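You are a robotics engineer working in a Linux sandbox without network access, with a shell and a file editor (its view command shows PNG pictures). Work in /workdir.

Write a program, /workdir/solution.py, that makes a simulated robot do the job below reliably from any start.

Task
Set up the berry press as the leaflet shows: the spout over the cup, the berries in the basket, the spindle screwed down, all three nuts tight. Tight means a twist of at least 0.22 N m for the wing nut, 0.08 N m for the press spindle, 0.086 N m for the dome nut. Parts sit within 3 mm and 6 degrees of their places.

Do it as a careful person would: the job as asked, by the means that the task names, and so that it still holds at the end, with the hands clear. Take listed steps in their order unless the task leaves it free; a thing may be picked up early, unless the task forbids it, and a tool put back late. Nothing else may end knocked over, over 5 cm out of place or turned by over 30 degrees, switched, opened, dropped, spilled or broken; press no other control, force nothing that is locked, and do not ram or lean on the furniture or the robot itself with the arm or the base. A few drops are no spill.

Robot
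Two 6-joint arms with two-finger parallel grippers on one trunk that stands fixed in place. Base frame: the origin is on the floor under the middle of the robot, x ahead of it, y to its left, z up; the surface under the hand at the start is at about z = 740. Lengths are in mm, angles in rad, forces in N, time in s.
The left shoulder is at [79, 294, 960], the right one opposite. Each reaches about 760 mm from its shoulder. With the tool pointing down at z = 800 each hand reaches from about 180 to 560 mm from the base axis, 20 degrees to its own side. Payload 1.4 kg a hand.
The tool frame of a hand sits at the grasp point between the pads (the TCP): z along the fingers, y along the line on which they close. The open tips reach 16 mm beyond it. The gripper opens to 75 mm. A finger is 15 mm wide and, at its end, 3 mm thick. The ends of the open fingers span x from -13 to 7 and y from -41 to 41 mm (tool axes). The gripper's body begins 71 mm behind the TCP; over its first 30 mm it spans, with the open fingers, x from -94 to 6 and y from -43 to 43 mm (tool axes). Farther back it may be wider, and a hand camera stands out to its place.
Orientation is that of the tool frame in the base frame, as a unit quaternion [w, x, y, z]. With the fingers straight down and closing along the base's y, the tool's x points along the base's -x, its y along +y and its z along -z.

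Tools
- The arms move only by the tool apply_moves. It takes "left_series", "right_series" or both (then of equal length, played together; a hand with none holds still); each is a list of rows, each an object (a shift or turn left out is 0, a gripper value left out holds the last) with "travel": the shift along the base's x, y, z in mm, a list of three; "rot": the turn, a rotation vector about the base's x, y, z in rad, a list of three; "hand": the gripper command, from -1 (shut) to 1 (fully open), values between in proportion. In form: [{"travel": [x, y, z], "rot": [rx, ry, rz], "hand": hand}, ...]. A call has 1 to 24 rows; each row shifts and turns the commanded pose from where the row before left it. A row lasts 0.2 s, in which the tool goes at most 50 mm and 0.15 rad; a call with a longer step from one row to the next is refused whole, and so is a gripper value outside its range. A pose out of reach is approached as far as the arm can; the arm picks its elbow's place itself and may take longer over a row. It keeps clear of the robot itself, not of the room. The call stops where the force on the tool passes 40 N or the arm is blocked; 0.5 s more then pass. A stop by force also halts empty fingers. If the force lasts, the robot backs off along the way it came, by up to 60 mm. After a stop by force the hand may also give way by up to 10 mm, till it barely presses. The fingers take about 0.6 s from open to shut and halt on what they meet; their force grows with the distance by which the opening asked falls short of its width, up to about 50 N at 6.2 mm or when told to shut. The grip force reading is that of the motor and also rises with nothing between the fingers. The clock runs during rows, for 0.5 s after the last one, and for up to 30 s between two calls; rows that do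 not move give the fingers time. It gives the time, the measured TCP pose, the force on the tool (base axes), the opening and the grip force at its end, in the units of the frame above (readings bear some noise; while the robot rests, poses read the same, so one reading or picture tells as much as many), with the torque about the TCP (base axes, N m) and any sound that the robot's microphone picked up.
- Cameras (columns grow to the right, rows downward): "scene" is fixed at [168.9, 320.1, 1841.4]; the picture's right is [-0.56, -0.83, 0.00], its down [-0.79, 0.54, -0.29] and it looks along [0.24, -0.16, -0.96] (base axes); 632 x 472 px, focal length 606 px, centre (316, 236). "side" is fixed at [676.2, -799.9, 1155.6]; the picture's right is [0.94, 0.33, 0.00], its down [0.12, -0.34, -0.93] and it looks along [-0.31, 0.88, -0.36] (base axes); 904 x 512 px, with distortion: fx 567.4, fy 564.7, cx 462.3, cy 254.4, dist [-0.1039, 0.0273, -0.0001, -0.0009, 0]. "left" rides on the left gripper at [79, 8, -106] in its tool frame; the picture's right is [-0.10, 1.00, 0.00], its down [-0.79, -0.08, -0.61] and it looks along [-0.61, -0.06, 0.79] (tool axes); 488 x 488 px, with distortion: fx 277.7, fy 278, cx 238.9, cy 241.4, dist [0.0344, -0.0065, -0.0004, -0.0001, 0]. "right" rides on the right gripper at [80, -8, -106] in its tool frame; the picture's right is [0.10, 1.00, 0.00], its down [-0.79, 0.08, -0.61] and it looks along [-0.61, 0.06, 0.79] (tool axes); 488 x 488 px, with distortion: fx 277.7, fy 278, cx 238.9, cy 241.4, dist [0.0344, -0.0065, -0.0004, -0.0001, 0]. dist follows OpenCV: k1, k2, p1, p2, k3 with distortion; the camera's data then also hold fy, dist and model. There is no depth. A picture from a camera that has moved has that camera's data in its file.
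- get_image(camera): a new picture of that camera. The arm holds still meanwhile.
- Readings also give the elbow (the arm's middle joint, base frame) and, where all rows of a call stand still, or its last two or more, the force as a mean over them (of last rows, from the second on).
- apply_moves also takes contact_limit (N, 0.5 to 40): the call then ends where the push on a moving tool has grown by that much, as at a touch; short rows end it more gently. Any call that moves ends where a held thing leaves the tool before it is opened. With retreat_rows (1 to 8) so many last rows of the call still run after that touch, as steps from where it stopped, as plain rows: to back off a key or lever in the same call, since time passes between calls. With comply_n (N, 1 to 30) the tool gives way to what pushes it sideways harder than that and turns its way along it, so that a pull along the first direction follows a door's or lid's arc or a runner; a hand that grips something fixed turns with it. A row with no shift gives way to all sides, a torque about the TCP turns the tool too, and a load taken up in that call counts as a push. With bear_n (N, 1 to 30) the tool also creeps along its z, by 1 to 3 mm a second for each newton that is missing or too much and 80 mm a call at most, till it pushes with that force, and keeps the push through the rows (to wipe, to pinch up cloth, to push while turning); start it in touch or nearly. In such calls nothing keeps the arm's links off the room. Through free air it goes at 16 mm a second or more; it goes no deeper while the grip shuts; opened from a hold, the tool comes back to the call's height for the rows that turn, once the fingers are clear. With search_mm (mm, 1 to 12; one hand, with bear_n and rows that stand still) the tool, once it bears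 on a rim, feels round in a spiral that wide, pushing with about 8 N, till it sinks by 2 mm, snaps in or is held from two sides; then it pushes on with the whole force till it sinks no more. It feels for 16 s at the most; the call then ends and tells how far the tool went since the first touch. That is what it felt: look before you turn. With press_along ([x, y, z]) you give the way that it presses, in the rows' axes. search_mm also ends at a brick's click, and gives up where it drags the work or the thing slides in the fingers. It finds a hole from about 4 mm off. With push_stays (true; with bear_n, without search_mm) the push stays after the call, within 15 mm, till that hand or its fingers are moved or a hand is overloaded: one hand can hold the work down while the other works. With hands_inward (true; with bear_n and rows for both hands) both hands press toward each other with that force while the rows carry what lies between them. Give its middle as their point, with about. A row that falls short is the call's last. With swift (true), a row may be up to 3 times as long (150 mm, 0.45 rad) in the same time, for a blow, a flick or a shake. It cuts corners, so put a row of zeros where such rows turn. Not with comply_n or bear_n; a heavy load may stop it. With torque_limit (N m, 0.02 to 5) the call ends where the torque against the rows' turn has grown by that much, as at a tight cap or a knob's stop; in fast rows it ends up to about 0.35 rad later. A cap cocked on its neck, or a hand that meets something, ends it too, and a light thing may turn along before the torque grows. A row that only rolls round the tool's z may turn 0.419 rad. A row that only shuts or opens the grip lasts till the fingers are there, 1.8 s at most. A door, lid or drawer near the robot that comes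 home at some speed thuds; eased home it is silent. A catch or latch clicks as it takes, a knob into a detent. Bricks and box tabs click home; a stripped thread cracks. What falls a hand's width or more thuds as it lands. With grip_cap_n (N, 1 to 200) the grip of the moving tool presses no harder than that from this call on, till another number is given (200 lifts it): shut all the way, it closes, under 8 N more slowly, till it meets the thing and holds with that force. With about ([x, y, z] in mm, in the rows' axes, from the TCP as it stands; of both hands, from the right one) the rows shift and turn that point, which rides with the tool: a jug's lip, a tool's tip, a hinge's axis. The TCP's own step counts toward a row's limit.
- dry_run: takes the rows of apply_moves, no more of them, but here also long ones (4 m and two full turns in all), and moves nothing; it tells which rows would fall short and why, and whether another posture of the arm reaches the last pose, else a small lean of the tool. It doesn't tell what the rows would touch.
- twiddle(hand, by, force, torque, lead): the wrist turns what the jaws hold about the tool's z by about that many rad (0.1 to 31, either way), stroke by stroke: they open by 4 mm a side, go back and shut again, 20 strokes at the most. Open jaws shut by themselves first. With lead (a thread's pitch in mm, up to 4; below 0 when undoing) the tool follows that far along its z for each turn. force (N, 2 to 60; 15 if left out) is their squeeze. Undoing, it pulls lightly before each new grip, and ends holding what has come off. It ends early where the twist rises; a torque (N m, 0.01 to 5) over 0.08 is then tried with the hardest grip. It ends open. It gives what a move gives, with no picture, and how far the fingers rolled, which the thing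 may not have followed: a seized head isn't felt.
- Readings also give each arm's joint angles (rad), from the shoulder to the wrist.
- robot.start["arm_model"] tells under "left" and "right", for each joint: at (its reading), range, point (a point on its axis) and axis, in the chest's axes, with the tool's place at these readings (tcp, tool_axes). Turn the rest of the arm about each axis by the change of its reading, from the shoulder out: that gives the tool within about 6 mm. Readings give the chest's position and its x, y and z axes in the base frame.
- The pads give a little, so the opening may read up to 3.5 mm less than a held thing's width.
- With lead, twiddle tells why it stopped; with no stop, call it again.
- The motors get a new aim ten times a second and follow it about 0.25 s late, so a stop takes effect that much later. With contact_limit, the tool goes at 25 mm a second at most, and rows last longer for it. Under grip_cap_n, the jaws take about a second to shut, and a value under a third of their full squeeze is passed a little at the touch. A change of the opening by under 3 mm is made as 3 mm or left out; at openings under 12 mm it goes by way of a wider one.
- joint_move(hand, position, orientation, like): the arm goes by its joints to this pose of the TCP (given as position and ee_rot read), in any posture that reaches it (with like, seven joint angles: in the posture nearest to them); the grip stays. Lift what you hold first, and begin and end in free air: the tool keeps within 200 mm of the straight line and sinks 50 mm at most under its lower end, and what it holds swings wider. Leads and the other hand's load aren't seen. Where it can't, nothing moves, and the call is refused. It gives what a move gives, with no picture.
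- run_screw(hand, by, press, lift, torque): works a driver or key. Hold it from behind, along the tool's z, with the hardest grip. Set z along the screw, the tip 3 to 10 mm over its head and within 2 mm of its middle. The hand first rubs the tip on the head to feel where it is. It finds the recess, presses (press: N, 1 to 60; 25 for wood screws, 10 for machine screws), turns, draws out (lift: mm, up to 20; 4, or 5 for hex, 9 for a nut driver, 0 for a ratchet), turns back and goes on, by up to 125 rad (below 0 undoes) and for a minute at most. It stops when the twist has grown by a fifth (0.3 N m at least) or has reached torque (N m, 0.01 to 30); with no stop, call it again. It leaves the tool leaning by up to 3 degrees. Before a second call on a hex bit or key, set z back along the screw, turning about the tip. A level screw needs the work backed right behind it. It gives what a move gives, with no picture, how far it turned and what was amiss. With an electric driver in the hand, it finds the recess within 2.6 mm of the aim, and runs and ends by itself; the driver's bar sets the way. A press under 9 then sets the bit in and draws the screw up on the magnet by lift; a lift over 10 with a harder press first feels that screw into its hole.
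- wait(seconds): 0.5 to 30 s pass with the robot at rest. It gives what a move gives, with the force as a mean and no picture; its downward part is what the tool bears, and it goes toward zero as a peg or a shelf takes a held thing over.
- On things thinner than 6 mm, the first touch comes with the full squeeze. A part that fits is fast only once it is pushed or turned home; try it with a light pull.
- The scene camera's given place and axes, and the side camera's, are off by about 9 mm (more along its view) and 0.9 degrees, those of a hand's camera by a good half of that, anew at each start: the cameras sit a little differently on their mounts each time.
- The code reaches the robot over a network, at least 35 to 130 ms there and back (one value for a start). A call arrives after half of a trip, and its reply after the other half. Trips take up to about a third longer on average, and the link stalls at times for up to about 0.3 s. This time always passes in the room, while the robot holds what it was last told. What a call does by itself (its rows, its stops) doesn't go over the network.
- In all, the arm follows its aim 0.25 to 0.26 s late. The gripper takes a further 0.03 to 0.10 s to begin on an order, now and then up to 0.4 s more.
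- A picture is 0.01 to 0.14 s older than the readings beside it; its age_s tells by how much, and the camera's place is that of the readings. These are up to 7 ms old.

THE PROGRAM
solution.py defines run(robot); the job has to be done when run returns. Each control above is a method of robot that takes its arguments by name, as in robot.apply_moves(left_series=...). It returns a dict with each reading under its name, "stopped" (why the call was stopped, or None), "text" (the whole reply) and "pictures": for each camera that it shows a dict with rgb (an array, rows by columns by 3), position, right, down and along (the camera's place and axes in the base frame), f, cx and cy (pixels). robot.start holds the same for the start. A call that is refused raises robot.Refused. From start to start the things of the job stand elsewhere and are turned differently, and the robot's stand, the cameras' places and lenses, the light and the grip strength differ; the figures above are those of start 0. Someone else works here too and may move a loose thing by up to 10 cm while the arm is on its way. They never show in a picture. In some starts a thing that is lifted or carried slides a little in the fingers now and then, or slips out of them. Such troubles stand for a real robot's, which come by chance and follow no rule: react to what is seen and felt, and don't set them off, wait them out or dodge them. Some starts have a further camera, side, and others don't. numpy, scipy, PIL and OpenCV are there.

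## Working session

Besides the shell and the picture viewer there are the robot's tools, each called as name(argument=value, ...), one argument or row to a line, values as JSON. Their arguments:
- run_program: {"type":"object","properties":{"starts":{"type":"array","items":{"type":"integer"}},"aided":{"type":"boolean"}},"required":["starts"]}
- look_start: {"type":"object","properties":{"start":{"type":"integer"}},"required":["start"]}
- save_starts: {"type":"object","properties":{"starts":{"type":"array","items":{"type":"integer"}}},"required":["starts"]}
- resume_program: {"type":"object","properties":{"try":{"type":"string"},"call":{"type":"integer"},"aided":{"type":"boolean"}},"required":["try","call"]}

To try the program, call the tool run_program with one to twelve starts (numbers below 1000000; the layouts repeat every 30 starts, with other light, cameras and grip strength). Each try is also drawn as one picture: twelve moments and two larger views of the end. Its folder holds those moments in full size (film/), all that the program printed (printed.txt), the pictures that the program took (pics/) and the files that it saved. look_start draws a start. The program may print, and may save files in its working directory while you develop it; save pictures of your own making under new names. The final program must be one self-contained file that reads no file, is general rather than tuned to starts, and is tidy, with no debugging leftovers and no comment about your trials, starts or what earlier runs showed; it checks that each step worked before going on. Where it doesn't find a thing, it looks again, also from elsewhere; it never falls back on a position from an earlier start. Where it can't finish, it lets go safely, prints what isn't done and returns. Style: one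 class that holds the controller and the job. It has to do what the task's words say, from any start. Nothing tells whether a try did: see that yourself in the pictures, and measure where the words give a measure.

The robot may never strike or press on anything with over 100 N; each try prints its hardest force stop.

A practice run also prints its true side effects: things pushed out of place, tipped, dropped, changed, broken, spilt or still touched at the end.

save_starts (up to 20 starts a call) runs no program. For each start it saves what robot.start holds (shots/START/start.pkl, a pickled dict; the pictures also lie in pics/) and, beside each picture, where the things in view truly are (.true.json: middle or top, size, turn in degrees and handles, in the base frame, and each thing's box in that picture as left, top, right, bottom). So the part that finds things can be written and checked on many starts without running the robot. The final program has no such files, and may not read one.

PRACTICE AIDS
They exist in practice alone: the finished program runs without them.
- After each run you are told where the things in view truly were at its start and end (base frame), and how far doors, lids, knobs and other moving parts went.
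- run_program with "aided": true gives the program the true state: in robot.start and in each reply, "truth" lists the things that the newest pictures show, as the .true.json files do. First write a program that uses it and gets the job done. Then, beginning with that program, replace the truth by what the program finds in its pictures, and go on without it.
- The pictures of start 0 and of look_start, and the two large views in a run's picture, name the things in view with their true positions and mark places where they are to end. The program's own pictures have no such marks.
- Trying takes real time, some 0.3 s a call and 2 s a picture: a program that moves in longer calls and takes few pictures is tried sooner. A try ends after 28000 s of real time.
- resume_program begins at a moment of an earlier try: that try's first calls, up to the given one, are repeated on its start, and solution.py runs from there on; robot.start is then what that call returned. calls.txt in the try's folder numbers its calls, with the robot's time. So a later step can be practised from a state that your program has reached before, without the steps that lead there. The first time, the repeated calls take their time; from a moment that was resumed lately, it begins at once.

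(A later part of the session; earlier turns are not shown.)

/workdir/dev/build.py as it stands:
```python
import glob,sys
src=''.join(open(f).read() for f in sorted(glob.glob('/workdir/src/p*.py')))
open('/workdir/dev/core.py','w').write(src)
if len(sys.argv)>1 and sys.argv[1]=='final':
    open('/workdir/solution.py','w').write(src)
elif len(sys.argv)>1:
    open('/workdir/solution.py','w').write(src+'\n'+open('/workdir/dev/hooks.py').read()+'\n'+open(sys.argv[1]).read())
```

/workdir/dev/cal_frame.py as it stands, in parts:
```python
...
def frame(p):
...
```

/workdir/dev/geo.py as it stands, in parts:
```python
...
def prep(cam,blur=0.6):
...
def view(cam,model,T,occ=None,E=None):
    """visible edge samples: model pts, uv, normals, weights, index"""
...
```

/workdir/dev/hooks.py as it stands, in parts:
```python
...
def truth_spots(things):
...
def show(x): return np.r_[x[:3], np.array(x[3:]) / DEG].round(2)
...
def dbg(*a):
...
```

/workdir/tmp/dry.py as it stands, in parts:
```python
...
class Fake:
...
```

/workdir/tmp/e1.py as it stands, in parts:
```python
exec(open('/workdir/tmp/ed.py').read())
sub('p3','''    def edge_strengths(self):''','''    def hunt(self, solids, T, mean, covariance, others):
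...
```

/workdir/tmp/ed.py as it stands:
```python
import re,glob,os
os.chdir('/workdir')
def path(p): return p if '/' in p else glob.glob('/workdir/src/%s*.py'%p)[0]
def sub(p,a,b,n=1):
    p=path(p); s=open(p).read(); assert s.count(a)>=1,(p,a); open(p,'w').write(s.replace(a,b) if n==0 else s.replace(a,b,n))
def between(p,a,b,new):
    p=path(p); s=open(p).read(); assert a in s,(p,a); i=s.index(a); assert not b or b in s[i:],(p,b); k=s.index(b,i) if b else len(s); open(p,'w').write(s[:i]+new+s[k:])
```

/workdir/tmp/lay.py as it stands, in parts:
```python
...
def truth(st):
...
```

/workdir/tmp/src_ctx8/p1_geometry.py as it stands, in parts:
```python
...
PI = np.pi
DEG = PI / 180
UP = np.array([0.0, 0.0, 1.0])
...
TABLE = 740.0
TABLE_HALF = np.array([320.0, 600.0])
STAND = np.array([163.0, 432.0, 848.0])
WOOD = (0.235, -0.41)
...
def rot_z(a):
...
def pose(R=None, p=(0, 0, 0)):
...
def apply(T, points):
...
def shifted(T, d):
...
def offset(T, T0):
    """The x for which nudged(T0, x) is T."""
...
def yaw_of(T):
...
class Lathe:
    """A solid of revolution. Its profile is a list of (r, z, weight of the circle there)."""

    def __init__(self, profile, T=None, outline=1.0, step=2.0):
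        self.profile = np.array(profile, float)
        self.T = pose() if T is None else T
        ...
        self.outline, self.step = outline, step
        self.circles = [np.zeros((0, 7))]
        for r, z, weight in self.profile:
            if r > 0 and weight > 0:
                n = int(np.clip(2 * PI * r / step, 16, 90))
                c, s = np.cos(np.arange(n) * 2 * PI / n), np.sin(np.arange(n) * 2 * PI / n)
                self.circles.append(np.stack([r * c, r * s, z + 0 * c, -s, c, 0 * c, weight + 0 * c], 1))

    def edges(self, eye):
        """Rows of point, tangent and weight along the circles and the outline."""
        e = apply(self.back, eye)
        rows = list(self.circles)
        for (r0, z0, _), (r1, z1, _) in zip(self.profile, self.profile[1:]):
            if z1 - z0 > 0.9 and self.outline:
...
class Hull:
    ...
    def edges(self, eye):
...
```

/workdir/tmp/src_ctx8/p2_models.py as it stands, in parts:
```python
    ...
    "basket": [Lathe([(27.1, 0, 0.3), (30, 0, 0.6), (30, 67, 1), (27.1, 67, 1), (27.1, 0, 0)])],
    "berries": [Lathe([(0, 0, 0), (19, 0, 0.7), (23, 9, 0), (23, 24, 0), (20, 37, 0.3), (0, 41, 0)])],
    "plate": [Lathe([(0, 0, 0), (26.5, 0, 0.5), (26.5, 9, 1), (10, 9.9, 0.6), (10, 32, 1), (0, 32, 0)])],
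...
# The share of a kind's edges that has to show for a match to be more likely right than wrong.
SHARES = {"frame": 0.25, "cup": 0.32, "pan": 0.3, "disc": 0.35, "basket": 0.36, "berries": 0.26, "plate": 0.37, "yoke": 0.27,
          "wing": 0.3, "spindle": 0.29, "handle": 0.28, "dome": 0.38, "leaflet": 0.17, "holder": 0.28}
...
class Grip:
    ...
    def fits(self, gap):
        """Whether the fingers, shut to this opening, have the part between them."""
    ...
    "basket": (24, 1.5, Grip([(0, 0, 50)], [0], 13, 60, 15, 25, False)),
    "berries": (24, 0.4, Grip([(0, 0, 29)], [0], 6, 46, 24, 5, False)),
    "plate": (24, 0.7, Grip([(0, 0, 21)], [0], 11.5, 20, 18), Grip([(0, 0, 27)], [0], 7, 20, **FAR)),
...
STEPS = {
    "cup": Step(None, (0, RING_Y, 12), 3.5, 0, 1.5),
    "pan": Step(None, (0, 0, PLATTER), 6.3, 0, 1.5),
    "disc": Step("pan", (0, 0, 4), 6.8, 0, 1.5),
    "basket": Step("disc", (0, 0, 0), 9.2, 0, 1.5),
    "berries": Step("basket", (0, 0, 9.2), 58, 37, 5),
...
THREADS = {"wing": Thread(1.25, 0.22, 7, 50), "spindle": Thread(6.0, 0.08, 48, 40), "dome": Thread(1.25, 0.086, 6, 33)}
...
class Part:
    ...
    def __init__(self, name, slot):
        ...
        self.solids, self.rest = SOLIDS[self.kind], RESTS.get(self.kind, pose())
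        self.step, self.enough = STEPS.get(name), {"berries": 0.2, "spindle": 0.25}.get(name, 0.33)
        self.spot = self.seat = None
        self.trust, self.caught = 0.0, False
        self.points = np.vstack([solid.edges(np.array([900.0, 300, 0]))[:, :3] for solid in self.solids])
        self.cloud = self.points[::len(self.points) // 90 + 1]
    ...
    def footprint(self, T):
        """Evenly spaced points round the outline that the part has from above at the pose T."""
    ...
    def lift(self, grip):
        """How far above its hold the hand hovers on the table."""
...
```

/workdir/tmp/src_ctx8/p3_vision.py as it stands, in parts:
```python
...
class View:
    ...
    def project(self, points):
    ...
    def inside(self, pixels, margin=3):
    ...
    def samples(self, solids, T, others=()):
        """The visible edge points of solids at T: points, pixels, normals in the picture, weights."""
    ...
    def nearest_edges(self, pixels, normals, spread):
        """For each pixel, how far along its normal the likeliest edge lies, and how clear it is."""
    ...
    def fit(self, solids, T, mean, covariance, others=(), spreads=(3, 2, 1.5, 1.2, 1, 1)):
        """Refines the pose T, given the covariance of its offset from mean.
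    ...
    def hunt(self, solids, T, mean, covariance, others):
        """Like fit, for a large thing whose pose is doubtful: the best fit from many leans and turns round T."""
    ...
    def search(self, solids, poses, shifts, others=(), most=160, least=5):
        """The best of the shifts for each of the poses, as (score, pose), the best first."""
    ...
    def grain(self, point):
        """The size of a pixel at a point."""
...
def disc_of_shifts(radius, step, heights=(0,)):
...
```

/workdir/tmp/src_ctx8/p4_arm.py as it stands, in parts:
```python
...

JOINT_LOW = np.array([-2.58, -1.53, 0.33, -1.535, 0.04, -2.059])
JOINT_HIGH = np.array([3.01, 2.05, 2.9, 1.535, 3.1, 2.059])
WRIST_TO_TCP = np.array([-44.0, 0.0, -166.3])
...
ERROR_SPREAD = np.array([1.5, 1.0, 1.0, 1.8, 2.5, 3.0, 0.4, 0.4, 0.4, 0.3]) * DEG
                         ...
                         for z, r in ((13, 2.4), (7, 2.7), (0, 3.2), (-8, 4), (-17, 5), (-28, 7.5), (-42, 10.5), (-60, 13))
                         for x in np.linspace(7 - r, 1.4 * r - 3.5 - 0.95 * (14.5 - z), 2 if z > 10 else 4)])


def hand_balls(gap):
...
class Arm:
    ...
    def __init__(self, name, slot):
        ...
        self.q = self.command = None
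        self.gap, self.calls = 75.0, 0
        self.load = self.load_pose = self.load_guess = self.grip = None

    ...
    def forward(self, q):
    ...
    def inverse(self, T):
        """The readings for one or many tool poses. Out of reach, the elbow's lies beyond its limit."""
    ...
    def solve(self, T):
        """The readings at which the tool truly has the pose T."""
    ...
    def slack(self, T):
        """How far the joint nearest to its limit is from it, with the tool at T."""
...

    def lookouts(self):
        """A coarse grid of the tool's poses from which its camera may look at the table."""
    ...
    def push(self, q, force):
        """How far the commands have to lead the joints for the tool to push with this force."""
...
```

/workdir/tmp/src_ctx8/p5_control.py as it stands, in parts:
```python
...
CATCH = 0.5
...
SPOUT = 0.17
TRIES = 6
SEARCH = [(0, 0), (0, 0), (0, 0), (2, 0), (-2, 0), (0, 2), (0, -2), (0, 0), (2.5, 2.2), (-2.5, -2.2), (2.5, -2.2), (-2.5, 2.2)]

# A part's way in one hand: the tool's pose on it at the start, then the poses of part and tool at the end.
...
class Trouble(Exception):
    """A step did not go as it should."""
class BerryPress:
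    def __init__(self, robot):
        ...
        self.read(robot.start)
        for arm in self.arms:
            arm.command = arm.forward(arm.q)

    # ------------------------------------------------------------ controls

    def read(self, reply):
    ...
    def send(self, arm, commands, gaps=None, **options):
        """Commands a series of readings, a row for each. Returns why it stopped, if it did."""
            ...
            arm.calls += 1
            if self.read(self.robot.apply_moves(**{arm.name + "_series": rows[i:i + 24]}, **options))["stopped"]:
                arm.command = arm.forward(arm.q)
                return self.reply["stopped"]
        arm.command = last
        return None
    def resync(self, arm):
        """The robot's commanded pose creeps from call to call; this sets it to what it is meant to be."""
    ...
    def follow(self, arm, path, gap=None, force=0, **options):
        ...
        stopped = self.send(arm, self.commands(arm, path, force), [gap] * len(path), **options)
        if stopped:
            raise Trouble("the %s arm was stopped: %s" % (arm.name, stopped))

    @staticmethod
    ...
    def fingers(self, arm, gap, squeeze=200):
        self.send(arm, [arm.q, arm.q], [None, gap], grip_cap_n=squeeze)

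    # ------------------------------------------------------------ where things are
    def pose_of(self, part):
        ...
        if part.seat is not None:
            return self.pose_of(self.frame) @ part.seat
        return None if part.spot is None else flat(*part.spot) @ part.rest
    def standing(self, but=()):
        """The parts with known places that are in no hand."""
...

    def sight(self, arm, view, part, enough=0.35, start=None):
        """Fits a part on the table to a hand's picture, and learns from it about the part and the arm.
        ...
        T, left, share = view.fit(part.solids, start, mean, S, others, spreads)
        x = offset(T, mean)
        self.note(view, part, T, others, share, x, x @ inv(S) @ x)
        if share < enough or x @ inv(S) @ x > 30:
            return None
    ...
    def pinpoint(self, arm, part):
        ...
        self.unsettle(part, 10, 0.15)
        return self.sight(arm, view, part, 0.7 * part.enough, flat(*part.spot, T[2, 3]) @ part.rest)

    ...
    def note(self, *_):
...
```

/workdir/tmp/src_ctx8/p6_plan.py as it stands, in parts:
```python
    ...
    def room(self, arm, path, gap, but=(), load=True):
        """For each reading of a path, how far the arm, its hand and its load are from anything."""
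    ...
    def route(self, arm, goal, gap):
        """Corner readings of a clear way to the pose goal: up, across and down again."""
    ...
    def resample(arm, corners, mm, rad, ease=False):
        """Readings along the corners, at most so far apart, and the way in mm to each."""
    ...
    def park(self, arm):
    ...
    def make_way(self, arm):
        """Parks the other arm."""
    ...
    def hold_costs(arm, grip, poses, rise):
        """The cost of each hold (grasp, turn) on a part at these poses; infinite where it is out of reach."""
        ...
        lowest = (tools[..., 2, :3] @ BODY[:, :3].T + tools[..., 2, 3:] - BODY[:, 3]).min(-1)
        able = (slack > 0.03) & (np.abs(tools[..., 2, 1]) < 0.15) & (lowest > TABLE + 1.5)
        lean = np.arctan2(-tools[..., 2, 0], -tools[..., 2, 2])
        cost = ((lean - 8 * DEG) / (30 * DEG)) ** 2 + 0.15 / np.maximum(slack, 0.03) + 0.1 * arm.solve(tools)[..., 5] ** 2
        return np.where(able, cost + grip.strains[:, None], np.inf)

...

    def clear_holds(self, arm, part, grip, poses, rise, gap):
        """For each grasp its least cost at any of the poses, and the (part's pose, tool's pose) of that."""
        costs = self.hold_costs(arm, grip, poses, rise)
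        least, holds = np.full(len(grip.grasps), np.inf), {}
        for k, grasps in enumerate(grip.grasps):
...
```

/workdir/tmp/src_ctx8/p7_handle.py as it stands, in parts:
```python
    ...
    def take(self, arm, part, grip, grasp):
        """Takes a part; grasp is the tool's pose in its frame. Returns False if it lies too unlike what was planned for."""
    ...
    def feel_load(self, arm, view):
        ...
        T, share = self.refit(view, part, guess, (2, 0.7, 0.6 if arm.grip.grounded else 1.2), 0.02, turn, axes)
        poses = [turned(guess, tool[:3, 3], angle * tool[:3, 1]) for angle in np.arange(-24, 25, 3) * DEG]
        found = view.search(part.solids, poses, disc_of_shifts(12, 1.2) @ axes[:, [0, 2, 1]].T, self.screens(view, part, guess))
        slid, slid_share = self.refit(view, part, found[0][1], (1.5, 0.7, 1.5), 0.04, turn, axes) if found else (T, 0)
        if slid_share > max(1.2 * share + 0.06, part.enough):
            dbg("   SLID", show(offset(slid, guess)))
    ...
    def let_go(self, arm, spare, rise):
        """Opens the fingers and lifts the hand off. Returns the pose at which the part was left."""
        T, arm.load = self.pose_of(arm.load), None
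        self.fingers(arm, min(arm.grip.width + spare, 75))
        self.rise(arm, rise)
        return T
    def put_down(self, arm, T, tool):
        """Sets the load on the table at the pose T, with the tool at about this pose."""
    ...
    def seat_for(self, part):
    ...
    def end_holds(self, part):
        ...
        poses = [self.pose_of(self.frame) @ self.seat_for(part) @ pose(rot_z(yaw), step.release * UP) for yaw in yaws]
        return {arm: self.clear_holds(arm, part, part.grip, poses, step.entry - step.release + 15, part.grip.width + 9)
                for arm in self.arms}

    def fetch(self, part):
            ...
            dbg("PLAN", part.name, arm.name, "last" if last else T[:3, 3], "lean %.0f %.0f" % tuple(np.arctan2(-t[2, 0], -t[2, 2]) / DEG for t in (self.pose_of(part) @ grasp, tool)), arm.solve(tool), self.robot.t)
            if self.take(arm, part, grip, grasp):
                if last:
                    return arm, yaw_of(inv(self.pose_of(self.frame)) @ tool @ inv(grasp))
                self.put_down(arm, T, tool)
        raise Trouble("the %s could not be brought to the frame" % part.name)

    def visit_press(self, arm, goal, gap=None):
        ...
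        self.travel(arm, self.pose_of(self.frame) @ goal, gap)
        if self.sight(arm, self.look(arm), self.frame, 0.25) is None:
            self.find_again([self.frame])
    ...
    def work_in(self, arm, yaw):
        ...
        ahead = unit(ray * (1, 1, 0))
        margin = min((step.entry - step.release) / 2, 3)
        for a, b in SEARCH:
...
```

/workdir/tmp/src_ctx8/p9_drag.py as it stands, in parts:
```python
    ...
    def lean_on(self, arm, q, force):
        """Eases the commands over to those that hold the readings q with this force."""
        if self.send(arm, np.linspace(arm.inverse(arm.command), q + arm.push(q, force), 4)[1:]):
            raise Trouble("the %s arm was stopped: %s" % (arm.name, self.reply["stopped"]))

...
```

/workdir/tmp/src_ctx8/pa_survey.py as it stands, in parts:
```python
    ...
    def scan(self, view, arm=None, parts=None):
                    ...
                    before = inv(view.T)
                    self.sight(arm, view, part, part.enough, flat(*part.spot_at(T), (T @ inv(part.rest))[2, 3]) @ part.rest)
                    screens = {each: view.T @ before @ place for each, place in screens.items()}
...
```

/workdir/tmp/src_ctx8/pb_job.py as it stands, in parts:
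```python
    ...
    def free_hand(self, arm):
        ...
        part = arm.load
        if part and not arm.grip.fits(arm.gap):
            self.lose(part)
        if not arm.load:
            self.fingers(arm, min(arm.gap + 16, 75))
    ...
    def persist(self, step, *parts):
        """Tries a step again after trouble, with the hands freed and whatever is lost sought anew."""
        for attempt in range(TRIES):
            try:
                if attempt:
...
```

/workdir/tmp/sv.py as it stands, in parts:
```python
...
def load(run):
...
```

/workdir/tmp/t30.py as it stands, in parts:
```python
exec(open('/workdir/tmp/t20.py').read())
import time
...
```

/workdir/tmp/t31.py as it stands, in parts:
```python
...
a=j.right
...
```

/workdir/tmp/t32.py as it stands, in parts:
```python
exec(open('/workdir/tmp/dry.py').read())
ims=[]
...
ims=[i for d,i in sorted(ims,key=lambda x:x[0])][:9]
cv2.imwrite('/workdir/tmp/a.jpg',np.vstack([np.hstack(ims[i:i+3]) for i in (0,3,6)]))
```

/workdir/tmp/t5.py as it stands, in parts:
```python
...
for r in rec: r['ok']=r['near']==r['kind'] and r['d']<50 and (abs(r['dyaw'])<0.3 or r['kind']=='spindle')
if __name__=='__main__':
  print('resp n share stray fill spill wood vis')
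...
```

```bash
cd /workdir && cat > tmp/e2.py <<'E'
exec(open('/workdir/tmp/ed.py').read())
# hand model, joint limits
sub('p4','''JOINT_LOW = np.array([-2.58, -1.53, 0.33, -1.535, 0.04, -2.059])
JOINT_HIGH = np.array([3.01, 2.05, 2.9, 1.535, 3.1, 2.059])''','''JOINT_LOW = np.array([-2.58, -1.53, 0.33, -1.535, 0.4, -2.059])
JOINT_HIGH = np.array([3.01, 2.05, 2.9, 1.535, 2.74, 2.059])''')
sub('p4','''2 if z > 10 else 4)])
''','''2 if z > 10 else 4)]
                        + [(-52, 9, -47, 9), *[(x, y, z, 8) for x, z in ((-1, -61), (-72, -58), (-87, -61)) for y in (8, 22)]])
''')
sub('p4','''        self.gap, self.calls = 75.0, 0
''','''        self.gap, self.calls, self.tried = 75.0, 0, []
''')
sub('p4','''    def lookouts(self):''','''    def wariness(self, tools):
        """A cost for each of the tool's poses that grows with its likeness to holds that came to nothing."""
        cost = 0
        for T in self.tried:
            cost += 3 * np.exp(-(((tools - T)[..., :3, :] / (0.5, 0.5, 0.5, 50)) ** 2).sum((-1, -2)))
        return cost

    def lookouts(self):''')
# send
sub('p5','''            if self.read(self.robot.apply_moves(**{arm.name + "_series": rows[i:i + 24]}, **options))["stopped"]:
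                arm.command = arm.forward(arm.q)
                return self.reply["stopped"]
''','''            reply = self.read(self.robot.apply_moves(**{arm.name + "_series": rows[i:i + 24]}, **options))
            if reply["stopped"] or SHORT in reply["text"]:
                arm.command = arm.forward(arm.q)
                if not reply["stopped"]:
                    dbg("   SHORT", [line for line in reply["text"].split("\\n") if SHORT in line])
                    self.resync(arm)
                return reply["stopped"] or SHORT
''')
sub('p5','TRIES = 6\n','TRIES = 6\nSHORT = "out of reach"\n')
sub('p5','''        self.send(arm, [arm.q, arm.q], [None, gap], grip_cap_n=squeeze)
''','''        if self.send(arm, [arm.q, arm.q], [None, gap], grip_cap_n=squeeze):
            self.send(arm, [arm.q], [gap], grip_cap_n=squeeze)
''')
sub('p6','''            if stopped:
                raise Trouble("the %s arm was stopped: %s" % (arm.name, stopped))
            there = norm(''','''            if stopped and stopped != SHORT:
                raise Trouble("the %s arm was stopped: %s" % (arm.name, stopped))
            there = norm(''')
sub('p7','''        T, arm.load = self.pose_of(arm.load), None
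        self.fingers(arm, min(arm.grip.width + spare, 75))
''','''        T = self.pose_of(arm.load)
        self.fingers(arm, min(arm.grip.width + spare, 75))
        if arm.gap < arm.grip.width + 4:
            raise Trouble("the fingers do not let go of the " + arm.load.name)
        arm.load = None
''')
sub('p9','''        if self.send(arm, np.linspace(arm.inverse(arm.command), q + arm.push(q, force), 4)[1:]):
            raise Trouble("the %s arm was stopped: %s" % (arm.name, self.reply["stopped"]))''','''        stopped = self.send(arm, np.linspace(arm.inverse(arm.command), q + arm.push(q, force), 4)[1:])
        if stopped:
            raise Trouble("the %s arm was stopped: %s" % (arm.name, stopped))''')
# frame hunt
sub('p5','''        x = offset(T, mean)
        self.note(''','''        if part is self.frame and share < 0.6:
            doubt = np.zeros(len(self.covariance))
            doubt[arm.slot], doubt[part.slot] = ERROR_SPREAD ** 2, (12 ** 2, 12 ** 2, 0.06 ** 2)
            rival = view.hunt(part.solids, T, mean, S + H * doubt @ H.T, others)
            dbg("   hunt %.2f %.2f" % (share, rival[2]))
            if rival[2] > max(share + 0.1, 0.52):
                dbg("   RECAL", show(offset(rival[0], T)))
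                (T, left, share), S = rival, S + H * doubt @ H.T
                self.covariance += np.diag(doubt)
        x = offset(T, mean)
        self.note(''')
sub('p2','''{"berries": 0.2, "spindle": 0.25}.get(name, 0.33)''','''{"frame": 0.42, "berries": 0.2, "spindle": 0.25}.get(name, 0.33)''')
sub('p5','def sight(self, arm, view, part, enough=0.35, start=None):','def sight(self, arm, view, part, start=None):')
sub('p5','if share < enough or','if share < part.enough * (1 if part is self.frame else 0.8) or')
sub('p5','self.sight(arm, view, part, 0.7 * part.enough, flat','self.sight(arm, view, part, flat')
sub('p7','self.frame, 0.25)','self.frame)',0)
sub('pa','self.sight(arm, view, part, part.enough, flat','self.sight(arm, view, part, flat')
# holds
sub('p6','''        able = (slack > 0.03) & (np.abs(tools[..., 2, 1]) < 0.15) & (lowest > TABLE + 1.5)
        lean = np.arctan2(-tools[..., 2, 0], -tools[..., 2, 2])
''','''        lean = np.arctan2(-tools[..., 2, 0], -tools[..., 2, 2])
        able = (slack > 0.03) & (np.abs(tools[..., 2, 1]) < 0.15) & (lowest > TABLE + 1.5) & (np.abs(lean) < 72 * DEG)
''')
sub('p6','cost + grip.strains[:, None], np.inf)','cost + grip.strains[:, None] + arm.wariness(tools), np.inf)')
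sub('p6','''    def clear_holds(self, arm, part, grip, poses, rise, gap):
        """For each grasp its least cost at any of the poses, and the (part's pose, tool's pose) of that."""
        costs = self.hold_costs(arm, grip, poses, rise)
''','''    def clear_holds(self, arm, part, grip, poses, rise, gap, turn=0):
        """For each grasp its least cost at any of the poses, and the (part's pose, tool's pose) of that.

        The arm has to be able to give the part this turn, too.
        """
        costs = self.hold_costs(arm, grip, poses, rise)
        if turn:
            costs = np.maximum(costs, self.hold_costs(arm, grip, poses @ pose(rot_z(turn)), rise))
''')
sub('p7','''        return {arm: self.clear_holds(arm, part, part.grip, poses, step.entry - step.release + 15, part.grip.width + 9)
                for arm in self.arms}''','''        return {arm: self.clear_holds(arm, part, part.grip, poses, step.entry - step.release + 15, part.grip.width + 9,
                                      -CATCH * (part.kind in THREADS)) for arm in self.arms}''')
sub('p7','''            if self.take(arm, part, grip, grasp):
                if last:
                    return arm, yaw_of(inv(self.pose_of(self.frame)) @ tool @ inv(grasp))
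                self.put_down(arm, T, tool)
''','''            arm.tried.append(self.pose_of(part) @ grasp)
            taken = self.take(arm, part, grip, grasp)
            arm.tried.pop()
            if taken:
                arm.tried.append(tool)
                if last:
                    return arm, yaw_of(inv(self.pose_of(self.frame)) @ tool @ inv(grasp))
                self.put_down(arm, T, tool)
                arm.tried.pop()
''')
sub('pb','''        for attempt in range(TRIES):
''','''        for arm in self.arms:
            arm.tried = []
        for attempt in range(TRIES):
''')
sub('pb','''        if part and not arm.grip.fits(arm.gap):
            self.lose(part)
''','''        if part:
            self.fingers(arm, 0, arm.grip.squeeze)
            if arm.gap < 0.35 * arm.grip.width:
                self.lose(part)
''')
# silhouettes
sub('p1','''    """A solid of revolution. Its profile is a list of (r, z, weight of the circle there)."""''','''    """A solid of revolution. Its profile is a list of (r, z, weight of the circle there).

    A circle with a negative weight is no edge, but shows where it is part of the outline.
    """''')
sub('p1','''        self.circles = [np.zeros((0, 7))]
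        for r, z, weight in self.profile:
            if r > 0 and weight > 0:
                n = int(np.clip(2 * PI * r / step, 16, 90))
                c, s = np.cos(np.arange(n) * 2 * PI / n), np.sin(np.arange(n) * 2 * PI / n)
                self.circles.append(np.stack([r * c, r * s, z + 0 * c, -s, c, 0 * c, weight + 0 * c], 1))
''','''        self.circles, self.bends = [np.zeros((0, 7))], []
        for i, (r, z, weight) in enumerate(self.profile):
            n = int(np.clip(2 * PI * r / step, 16, 90))
            c, s = np.cos(np.arange(n) * 2 * PI / n), np.sin(np.arange(n) * 2 * PI / n)
            circle = np.stack([r * c, r * s, z + 0 * c, -s, c, 0 * c, abs(weight) + 0 * c], 1)
            if weight > 0:
                self.circles.append(circle)
            elif weight < 0:
                faces = [np.stack([dz * c, dz * s, 0 * c - dr], 1) for dr, dz, _ in np.diff(self.profile[i - 1:i + 2], axis=0)]
                self.bends.append((circle, faces))
''')
sub('p1','''        rows = list(self.circles)
''','''        rows = self.circles + [circle[((e - circle[:, :3]) * faces).sum(2).prod(0) < 0] for circle, faces in self.bends]
''')
E
python3 tmp/e2.py && python3 dev/build.py && python3 tmp/t31.py | tail -24 && cat > tmp/t33.py <<'E'
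exec(open('/workdir/tmp/t20.py').read())
R=fitviews('berries'); V=[]; seen={}
for r in R:
    v=view_of(r); c=apply(r['T'],(0,0,20))
    if v.grain(c)>1.0 or not v.inside(v.project(c),30) or r['share']<0.15: continue
    key=r['run'],r['load']=='berries'; seen[key]=seen.get(key,0)+1
    if seen[key]<=2: V.append((v,pose(None,r['T'][:3,3]),r))
print(len(V))
def model(x):
    r0,r1,z1,r2,z2,r3,z3,r4,z4,r5,z5=x
    return [Lathe([(0,0,0),(r0,0,-1),(r1,z1,-1),(r2,z2,-1),(r3,z3,-1),(r4,z4,-1),(r5,z5,-1),(0,z5+0.5,0)])]
cov=np.diag([4,4,1.5,.005,.005,.001])**2
def score(x,upd=False):
    S=model(x); tot=0
    for i,(v,T,r) in enumerate(V):
        if upd:
            T0=v.search(S,[T],disc_of_shifts(4,.7))[0][1]
            T=v.fit(S,T0,pose(None,r['T'][:3,3]),cov)[0]; V[i]=v,T,r
        pts,px,n,w=v.samples(S,T)
        if len(pts)<12: continue
        d,c=v.nearest_edges(px,n,2); g=v.grain(T[:3,3])
        tot+=(w*c*np.exp(-.5*(d*g/.7)**2)).sum()/w.sum()
    return tot/len(V)
x=np.array([17,23,5,25,14,25,27,22,36,14,41.])
for it in range(6):
    best=score(x,True)
    for k in range(len(x)):
        for m in(-2,-.7,.7,2,-.3,.3):
            y=x.copy(); y[k]+=m; s=score(y)
            if s>best and np.all(np.diff(y[2::2])>1): best,x=s,y
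    print(it,x,best,flush=True)
ims=[]
for v,T,r in V[::max(1,len(V)//20)][:20]:
    S=model(x); c=v.project(apply(T,(0,0,20))); g=v.grain(apply(T,(0,0,20))); n=int(80/g); sc=280/n
    im=cv2.resize(cv2.getRectSubPix(v.rgb[:,:,::-1].copy(),(n,n),tuple(map(float,c))),(280,280),interpolation=cv2.INTER_CUBIC)
    for p in v.samples(S,T)[1]:
        q=(p-c)*sc+139.5; cv2.circle(im,(int(q[0]),int(q[1])),1,(0,255,0),-1)
    cv2.putText(im,'%.2f %.2f'%(r['share'],v.fit(S,T,T,cov)[2]),(5,20),0,.6,(255,255,255),2); ims.append(im)
cv2.imwrite('/workdir/tmp/a.jpg',np.vstack([np.hstack(ims[i:i+5]) for i in range(0,len(ims)//5*5,5)]))
E
python3 tmp/t33.py
```

```text
[('berry press frame', [396.0, 73.0, 830.0], 22.0)] [383.26 104.52   0.38]
145 [207.71  78.09 866.71] 4.390957683540734 [-87.  -59.5 -61.    8. ] post tops in tool [array([-87.49, -55.91, -48.64]), array([-245.55,  -79.41,  -40.65])]
146 [209.97  78.58 861.8 ] 3.2918777817737066 [-87.  -59.5 -61.    8. ] post tops in tool [array([-87.34, -56.12, -49.77]), array([-245.11,  -79.04,  -36.21])]
148 [211.49  78.57 859.54] 3.0425837538059852 [-87.  -59.5 -61.    8. ] post tops in tool [array([-87.23, -55.8 , -50.05]), array([-244.75,  -78.33,  -33.38])]
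171 [207.    78.46 872.01] 6.48160930745351 [-87.  -59.5 -61.    8. ] post tops in tool [array([-85.77, -56.8 , -46.56]), array([-243.76,  -81.88,  -43.64])]
-20 33 33.0 
-16 28 27.0 
-12 19 17.0 
-8 27 17.0 
-4 27 13.0 
0 24 6.0 [(87.0, 12.0, -114.0, 10.0), (87.0, 12.0, -114.0, 10.0), (87.0, -12.0, -114.0, 10.0), (-87.0, 60.0, -61.0, 8.0), (-0.0, -45.0, -28.0, 8.0)]
4 23 3.0 [(5.0, -40.0, 13.0, 2.0), (87.0, -12.0, -114.0, 10.0), (-33.0, 45.0, -28.0, 8.0)]
8 20 1.0 [(-1.0, 60.0, -61.0, 8.0)]
12 20 0.0 []
16 24 0.0 []
20 21 0.0 []
24 23 0.0 []
28 19 0.0 []
32 13 0.0 []
36 29 0.0 []
40 22 0.0 []
44 18 0.0 []
48 22 0.0 []
every row is in reach
25
0 [19.3 23.   4.7 24.7 12.4 24.7 26.3 22.  36.  14.  41. ] 0.5509615614183369
1 [19.3 23.   4.7 24.4 12.4 24.7 25.9 22.  36.  14.  41. ] 0.5656961213772342
2 [19.3 23.   4.4 24.4 12.4 24.7 25.9 22.  36.  14.  41. ] 0.5749246554653347
3 [19.3 23.   4.4 24.4 12.4 24.4 25.6 22.3 36.  14.  41. ] 0.5804343383107118
4 [19.3 23.   4.4 24.1 12.4 24.4 25.6 22.3 36.  14.  41. ] 0.5924445743678803
5 [19.3 23.   4.1 24.1 12.4 24.4 25.6 22.3 36.3 13.7 41. ] 0.6006294988948976
```

View /workdir/tmp/a.jpg

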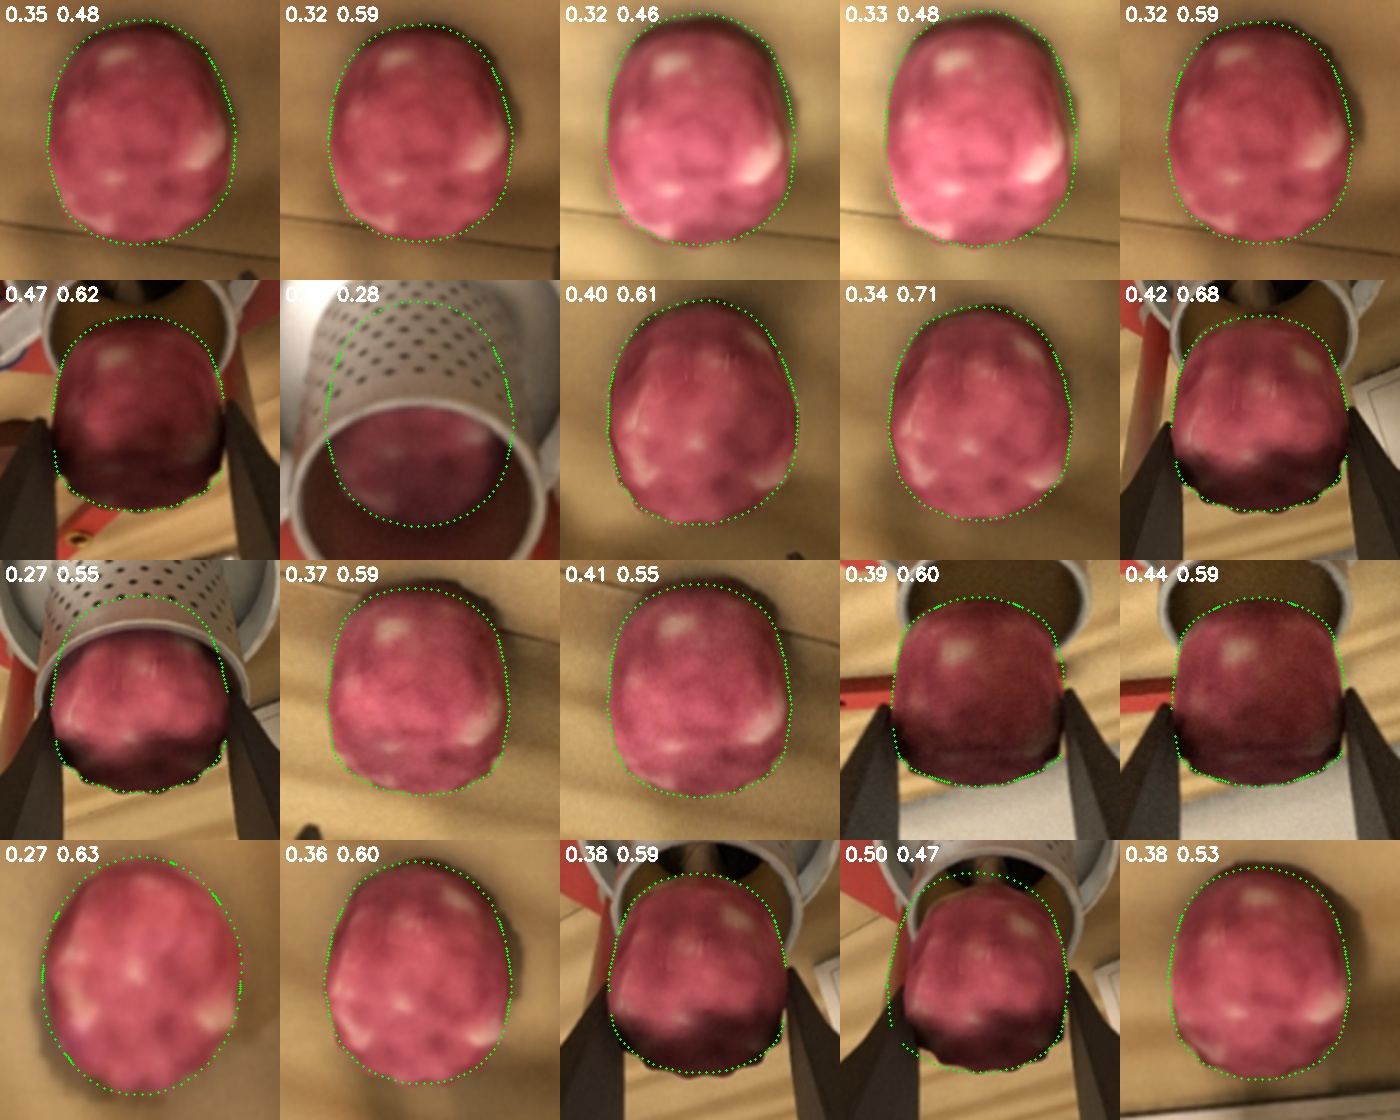

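```bash
cd /workdir && cat > tmp/e3.py <<'E'
exec(open('/workdir/tmp/ed.py').read())
sub('p2','''[Lathe([(0, 0, 0), (19, 0, 0.7), (23, 9, 0), (23, 24, 0), (20, 37, 0.3), (0, 41, 0)])],''','''[Lathe([(0, 0, 0), (19.3, 0, -1), (23, 4.1, -1), (24.1, 12.4, -1), (24.4, 25.6, -1), (22.3, 36.3, -1),
                       (13.7, 41, -1), (0, 41.5, 0)])],''')
sub('p2','"berries": 0.26, "plate"','"berries": 0.33, "plate"')
sub('p2','"berries": 0.2, "spindle": 0.25}','"berries": 0.27, "spindle": 0.25}')
sub('p2','[0], 6, 46, 24, 5, False','[0], 6, 47, 24, 5, False')
sub('p2','''solid.edges(np.array([900.0, 300, 0]))[:, :3] for solid in self.solids])''','''solid.edges(eye)[:, :3] for solid in self.solids for eye in 900 * np.eye(3)])''')
sub('p1','STAND = np.array([163.0, 432.0, 848.0])','STAND = np.array([169.0, 438.0, 854.0])')
sub('p7','''for angle in np.arange(-24, 25, 3) * DEG]''','''for angle in np.arange(-24, 25, 3) * DEG * (part.kind != "berries")]''')
sub('p7','max(1.2 * share + 0.06, part.enough)','max(1.2 * share, part.enough) + 0.07')
sub('p7','margin = min((step.entry - step.release) / 2, 3)','margin = min((step.entry - step.release) / 2, 2 * step.play)')
E
python3 tmp/e3.py && python3 dev/build.py && cat > tmp/plansim.py <<'E'
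exec(open('/workdir/tmp/dry.py').read())
class Sim(BerryPress):
    def say(s,*a): s.log.append(' '.join(str(x) for x in a))
    def travel(s,arm,goal,gap=None):
        c=s.route(arm,goal,max(gap or 0,arm.gap)); p,w=s.resample(arm,c,10,.1); r=s.room(arm,p,max(gap or 0,arm.gap)).min()
        if r<1: s.say('(tight %.0f)'%r)
        arm.q=arm.solve(goal); arm.gap=gap or arm.gap
    def take(s,arm,part,grip,grasp):
        s.make_way(arm); T=s.pose_of(part); s.travel(arm,shifted(T@grasp,part.lift(grip)*UP),grip.open)
        arm.q=arm.solve(shifted(T@grasp,.5*part.lift(grip)*UP)); arm.load,arm.grip,arm.load_pose,arm.gap=part,grip,inv(grasp),grip.width; part.spot=None
        s.say(part.name+':'+arm.name[0]+'%.0f'%(np.arctan2(-(T@grasp)[2,0],-(T@grasp)[2,2])/DEG)+'L'*(grip is not part.grip)); return True
    def put_down(s,arm,T,tool):
        s.travel(arm,shifted(tool,18*UP)); p=arm.load; arm.load=None; L=T@inv(p.rest); p.spot=np.array([*L[:2,3],yaw_of(L)]); arm.q=arm.solve(shifted(tool,p.lift(arm.grip)*UP)); s.say('>')
    def draw(s,pull):
        arm=pull.arm; s.make_way(arm); s.travel(arm,shifted(s.post_hold(arm,apply(s.pose_of(s.frame),(pull.post,0,0))),50*UP),44)
        s.frame.spot=s.towed(s.frame.spot,pull.post,pull.heading,np.array(min(pull.length,140))); s.say('PULL%.0f'%min(pull.length,140))
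        arm.q=arm.solve(shifted(s.post_hold(arm,apply(s.pose_of(s.frame),(pull.post,0,0))),50*UP))
    def work_in(s,arm,yaw):
        tool=s.pose_of(s.frame)@s.seat_for(arm.load)@pose(rot_z(yaw))@inv(arm.load_pose); s.travel(arm,shifted(tool,(arm.load.step.entry+11)*UP))
        tool=shifted(tool,arm.load.step.release*UP); arm.q=arm.solve(tool); g=s.room(arm,[arm.q],arm.grip.width+9,load=False)[0]
        s.say('@%.0f'%(np.arctan2(-tool[2,0],-tool[2,2])/DEG)+('(room %.0f)'%g)*bool(g<-1))
    def let_go(s,arm,spare,rise):
        arm.load=None; arm.gap+=spare; T=shifted(arm.tool(),rise*UP)
        arm.q=arm.solve(T if arm.slack(T)>0 else shifted(arm.tool(),15*UP))
    def inspect(s,part,arm=None): return np.zeros(5)
    def screw_down(s,part):
        arm,hold,lo,hi=s.screwing_hold(part); s.say('S%s%.0f'%(arm.name[0],(hi-lo)/DEG)); part.seat=s.seat_for(part)
import builtins
dbg=lambda *a:None
def sim(st,prep=None):
    j=Sim(Fake(st)); j.log=[]
    for k,s in truth_spots(truth(st)).items(): j.parts[k].spot=s; j.parts[k].trust=9
    corners=apply(j.table,[(*c,0) for c in (TABLE_HALF-35)*list(product((-1,1),repeat=2))])
    j.area=np.vstack([corners[:,:2],*[p.footprint(j.pose_of(p)) for p in j.standing()]])
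    if prep: prep(j)
    t=time.time()
    try:
        for a in j.arms: j.park(a)
        for n in STEPS:
            for a in j.arms: a.tried=[]
            j.mount(j.parts[n])
    except Trouble as e: j.say('TROUBLE',n,e)
    print(st,'%.0fs'%(time.time()-t),' '.join(j.log),flush=True)
if __name__=='__main__':
    for st in eval(sys.argv[1]): sim(st)
E
export OMP_NUM_THREADS=1; (python3 tmp/plansim.py "range(0,15)" > tmp/ps0.txt 2>&1 &  python3 tmp/plansim.py "range(15,30)" > tmp/ps1.txt 2>&1; wait); cat tmp/ps0.txt tmp/ps1.txt
```

```text
0 10s cup:l15 @15 pan:l-0 @-0 disc:l15 @15 basket:l15 @15 berries:l15 @15 plate:l15 @15 PULL140 yoke:r15 > yoke:l15 @15 wing 1:l15 @15 Sl220 wing 2:r42 @42 Sl210 spindle:r15 > spindle:r-25 @57 Sl220 handle:l15 @15 dome:r48 @48 Sl210
1 6s cup:l15 @15 pan:l-0 @-0 disc:l15 @15 basket:l15 @15 berries:l15 @15 plate:l15 @15 yoke:l35 @35 TROUBLE wing 1 no hand can carry the wing 1
2 10s cup:r-0 @-0 pan:l15 @15 disc:l42 @42 basket:l15 @15 berries:l15 @15 plate:r25 @25 yoke:r25 @25 wing 1:l15 @15 Sl230 wing 2:l15 @15 Sl210 spindle:r0 > spindle:r-36 @46 Sl210 handle:r35 @35 dome:l25 @25 Sl230
3 11s cup:l15 @15 pan:l15 @15 disc:l15 @15 basket:l15 @15 berries:l15 @15 plate:r15 @15 PULL40 yoke:r25 @25 wing 1:r15 @15 Sl220 wing 2:l25 @25 Sl230 spindle:r40L > spindle:r-36 @46 Sl220 handle:l42 @42 dome:r25 @25 Sl210
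4 10s cup:l15 @15 pan:l35 @35 disc:l25 @25 basket:l25 @25 berries:l25 @25 plate:l25 @25 PULL140 PULL140 yoke:r52 > yoke:l15 @15 wing 1:l15 @15 Sl220 wing 2:l15 @15 Sl230 spindle:l52 @-30 Sl220 handle:r52 @52 dome:l25 @25 Sl210
5 4s cup:l-0 @-0 pan:l15 @15 TROUBLE disc no hand can carry the disc
6 10s cup:l35 @35 pan:l25 @25 disc:l35 @35 basket:l25 @25 berries:l25 @25 plate:l25 @25 PULL140 PULL100 yoke:r35 > yoke:l15 @15 wing 1:r42 @42 Sl220 wing 2:l35 @35 Sl220 spindle:r-12 @70 Sl220 handle:r52 @52 dome:l15 @15 Sl220
7 11s cup:l15 @15 pan:l15 @15 disc:l15 @15 basket:l15 @15 berries:l15 @15 plate:l15 @15 PULL120 yoke:r42 @42 wing 1:r15 > wing 1:l15 @15 Sl230 wing 2:l48 @48 Sl230 spindle:r57L > spindle:r-25 @57 Sl200 handle:r48 @48 dome:l48 @48 Sl200
8 10s cup:l25 @25 pan:l15 @15 disc:l15 @15 basket:l35 @35 berries:l15 @15 plate:r25 @25 PULL140 yoke:r48 @48 wing 1:r25 @25 Sl220 wing 2:r52 @52 Sl220 spindle:l48L > spindle:l-25 @57 Sl230 handle:r42 @42 dome:r35 @35 Sl170
9 9s cup:l15 @15 pan:l-0 @-0 disc:l15 @15 basket:l15 @15 berries:l15 @15 plate:r53L > plate:l15 @15 PULL140 PULL40 yoke:r15 > yoke:l15 @15 wing 1:l15 @15 Sl220 wing 2:r35 @35 Sl220 spindle:l48 @-34 Sl220 handle:r35 @35 dome:l25 @25 Sl220
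10 14s yoke:r15 > handle:r25 > PULL140 PULL140 cup:l-0 > cup:r15 @15 pan:l-0 > pan:r25 @25 disc:r15 @15 basket:l15 > basket:r15 @15 berries:l-0 > berries:r15 @15 plate:r15 @15 yoke:r15 @15 wing 1:r15 @15 Sr220 wing 2:r15 @15 Sr230 spindle:r-12 @70 Sr210 handle:r25 @25 dome:r15 @15 Sr220
11 10s cup:l15 @15 pan:l-12 @-12 disc:r15 @15 basket:l35 @35 berries:l35 @35 plate:r35 @35 PULL140 PULL140 PULL40 yoke:l52 @52 wing 1:l15 @15 Sl220 wing 2:r35 @35 Sl220 spindle:l-36 @46 Sl220 handle:l48 @48 dome:r42 @42 Sl220
12 11s cup:l15 @15 pan:l35 @35 disc:l35 @35 basket:l35 @35 berries:l35 @35 plate:r42 @42 PULL140 PULL140 PULL140 yoke:r52 > yoke:l15 @15 wing 1:l15 @15 Sl220 wing 2:r15 > wing 2:l15 @15 Sl230 spindle:l15 > spindle:l-36 @46 Sl220 handle:l25 @25 dome:r15 > dome:l15 @15 Sl220
13 9s cup:l35 @35 pan:l15 @15 disc:l15 @15 basket:l15 @15 berries:l25 @25 plate:r35 @35 PULL140 PULL60 yoke:r48 @48 wing 1:r35 @35 Sl230 wing 2:l15 @15 Sl230 spindle:r-25 @57 Sl210 handle:r52 @52 dome:l25 @25 Sl230
14 10s (tight -37) cup:l15 @15 pan:l35 @35 disc:l15 @15 basket:l42 @42 berries:l25 @25 plate:l25 @25 PULL140 PULL120 yoke:r48 > yoke:l15 @15 wing 1:l52 @52 Sl220 wing 2:l15 @15 Sl220 spindle:r15 > spindle:l-36 @46 Sl220 handle:r42 > handle:l15 @15 dome:l35 @35 Sl220
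15 9s cup:l15 @15 pan:l15 @15 disc:l25 @25 basket:l15 @15 berries:l25 @25 plate:r15 @15 PULL100 yoke:r57L > yoke:l25 @25 wing 1:l35 @35 Sl220 wing 2:l15 @15 Sl220 spindle:r-25 @57 Sl220 handle:r35 @35 dome:r35 @35 Sl220
16 8s cup:l15 @15 pan:l15 @15 disc:l15 @15 basket:l15 @15 berries:l15 @15 plate:r25 @25 PULL140 PULL60 yoke:r52 @52 wing 1:r25 @25 Sl230 wing 2:l15 @15 Sl220 spindle:r-36 @46 Sl220 handle:r35 @35 dome:r35 @35 Sl220
17 9s cup:l25 @25 pan:r25 @25 disc:l15 @15 basket:l15 @15 berries:l25 @25 plate:r25 @25 PULL140 PULL80 yoke:r52 > yoke:l15 @15 wing 1:r48 @48 Sl220 wing 2:l42 @42 Sl220 spindle:r-36 @46 Sl220 handle:r35 @35 dome:r35 @35 Sl220
18 8s cup:l15 @15 pan:l15 @15 disc:l15 @15 basket:l15 @15 berries:l15 @15 plate:l15 @15 PULL140 yoke:r35 @35 wing 1:l25 @25 Sl220 wing 2:r35 @35 Sl230 spindle:l40L TROUBLE spindle no clear way for the left arm
19 8s cup:l25 @25 pan:l-0 @-0 disc:l15 @15 basket:l15 @15 berries:l15 @15 plate:l15 @15 yoke:r42 @42 wing 1:r25 @25 Sl220 wing 2:l15 @15 Sl230 spindle:r-36 @46 Sl220 handle:r25 @25 dome:r25 @25 Sl210
20 12s cup:l15 @15 pan:l25 @25 disc:l15 @15 basket:l15 @15 berries:l15 @15 plate:r25 @25 PULL140 PULL80 yoke:r48L > yoke:l15 @15 wing 1:l35 @35 Sl220 wing 2:l15 @15 Sl220 spindle:l48 > spindle:r-25 @57 Sl220 handle:r48 @48 dome:r48 @48 Sl210
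21 12s cup:l15 @15 pan:l35 @35 disc:l15 @15 basket:l15 @15 berries:l25 @25 plate:l35 @35 PULL140 yoke:l15 @15 wing 1:r40L > wing 1:l15 @15 Sl220 wing 2:r25 > wing 2:l15 @15 Sl220 spindle:l40L > spindle:l42 @-40 Sl220 handle:r25 > handle:l15 @15 dome:l48 @48 Sl220
22 9s cup:r25 @25 pan:r35 @35 disc:r42 @42 basket:l25 > basket:r42 @42 berries:l15 > berries:r42 @42 plate:r42 @42 dome:r15 > PULL140 PULL140 PULL80 yoke:r48 @48 wing 1:r15 @15 Sr210 wing 2:r-0 @-0 Sr220 spindle:r-25 @57 Sr220 handle:r15 @15 dome:r15 @15 Sr210
23 10s (tight -26) cup:l15 @15 pan:l25 @25 disc:l15 @15 basket:l15 @15 berries:l15 @15 plate:l15 @15 PULL140 PULL60 yoke:r25 > yoke:l15 @15 wing 1:r42 @42 Sl230 wing 2:r52 @52 Sl220 spindle:r40L > spindle:r-25 @57 Sl220 handle:r48 @48 dome:l15 @15 Sl220
24 10s cup:l15 @15 pan:l25 @25 disc:l25 @25 basket:l35 @35 berries:l25 @25 plate:l25 @25 PULL100 PULL140 PULL60 yoke:r40L > yoke:l15 @15 wing 1:l15 @15 Sl230 wing 2:r15 > wing 2:l15 @15 Sl220 spindle:r15 > spindle:l-25 @57 Sl210 handle:l35 @35 dome:r15 > dome:l15 @15 Sl230
25 8s (tight -14) cup:l35 @35 pan:l15 @15 disc:l25 @25 basket:l25 @25 berries:l25 @25 plate:l25 @25 PULL140 PULL140 yoke:l48 @48 wing 1:l15 @15 Sl210 wing 2:l15 @15 Sl230 (tight -14) spindle:r40L > spindle:l-12 @70 Sl220 handle:l15 @15 dome:l15 @15 Sl230
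26 11s cup:l25 @25 pan:l25 @25 disc:l15 @15 basket:l15 @15 berries:l15 @15 plate:l15 @15 PULL140 yoke:l15 @15 wing 1:l15 @15 Sl210 wing 2:r15 > wing 2:l15 @15 Sl230 spindle:r30 > spindle:l-25 @57 Sl210 handle:r25 > handle:l15 @15 dome:l15 @15 Sl230
27 13s cup:l15 @15 pan:l-0 @-0 disc:l15 @15 basket:l15 @15 berries:l15 @15 plate:r15 @15 PULL60 yoke:r42 @42 wing 1:r48L > wing 1:l15 @15 Sl220 wing 2:l-0 @-0 Sl230 spindle:r0 > spindle:r-12 @70 Sl220 handle:l25 @25 dome:r25 @25 Sl210
28 10s cup:l-0 @-0 pan:l15 @15 disc:l15 @15 basket:l15 @15 berries:l15 @15 plate:r15 @15 PULL80 yoke:r25 @25 wing 1:r35 @35 Sl230 wing 2:r15 @15 Sr230 spindle:r15 > spindle:r-36 @46 Sl150 handle:r25 @25 dome:r25 @25 Sl150
29 12s cup:l25 @25 pan:l15 > pan:l35 @35 disc:l35 @35 basket:l42 @42 berries:l42 @42 plate:r42 @42 PULL140 PULL140 PULL120 yoke:r40L > yoke:l15 @15 wing 1:l15 @15 Sl220 wing 2:r25 @25 Sl220 spindle:l53L > spindle:l-25 @57 Sl230 handle:r48 @48 dome:r48 @48 Sl190
```

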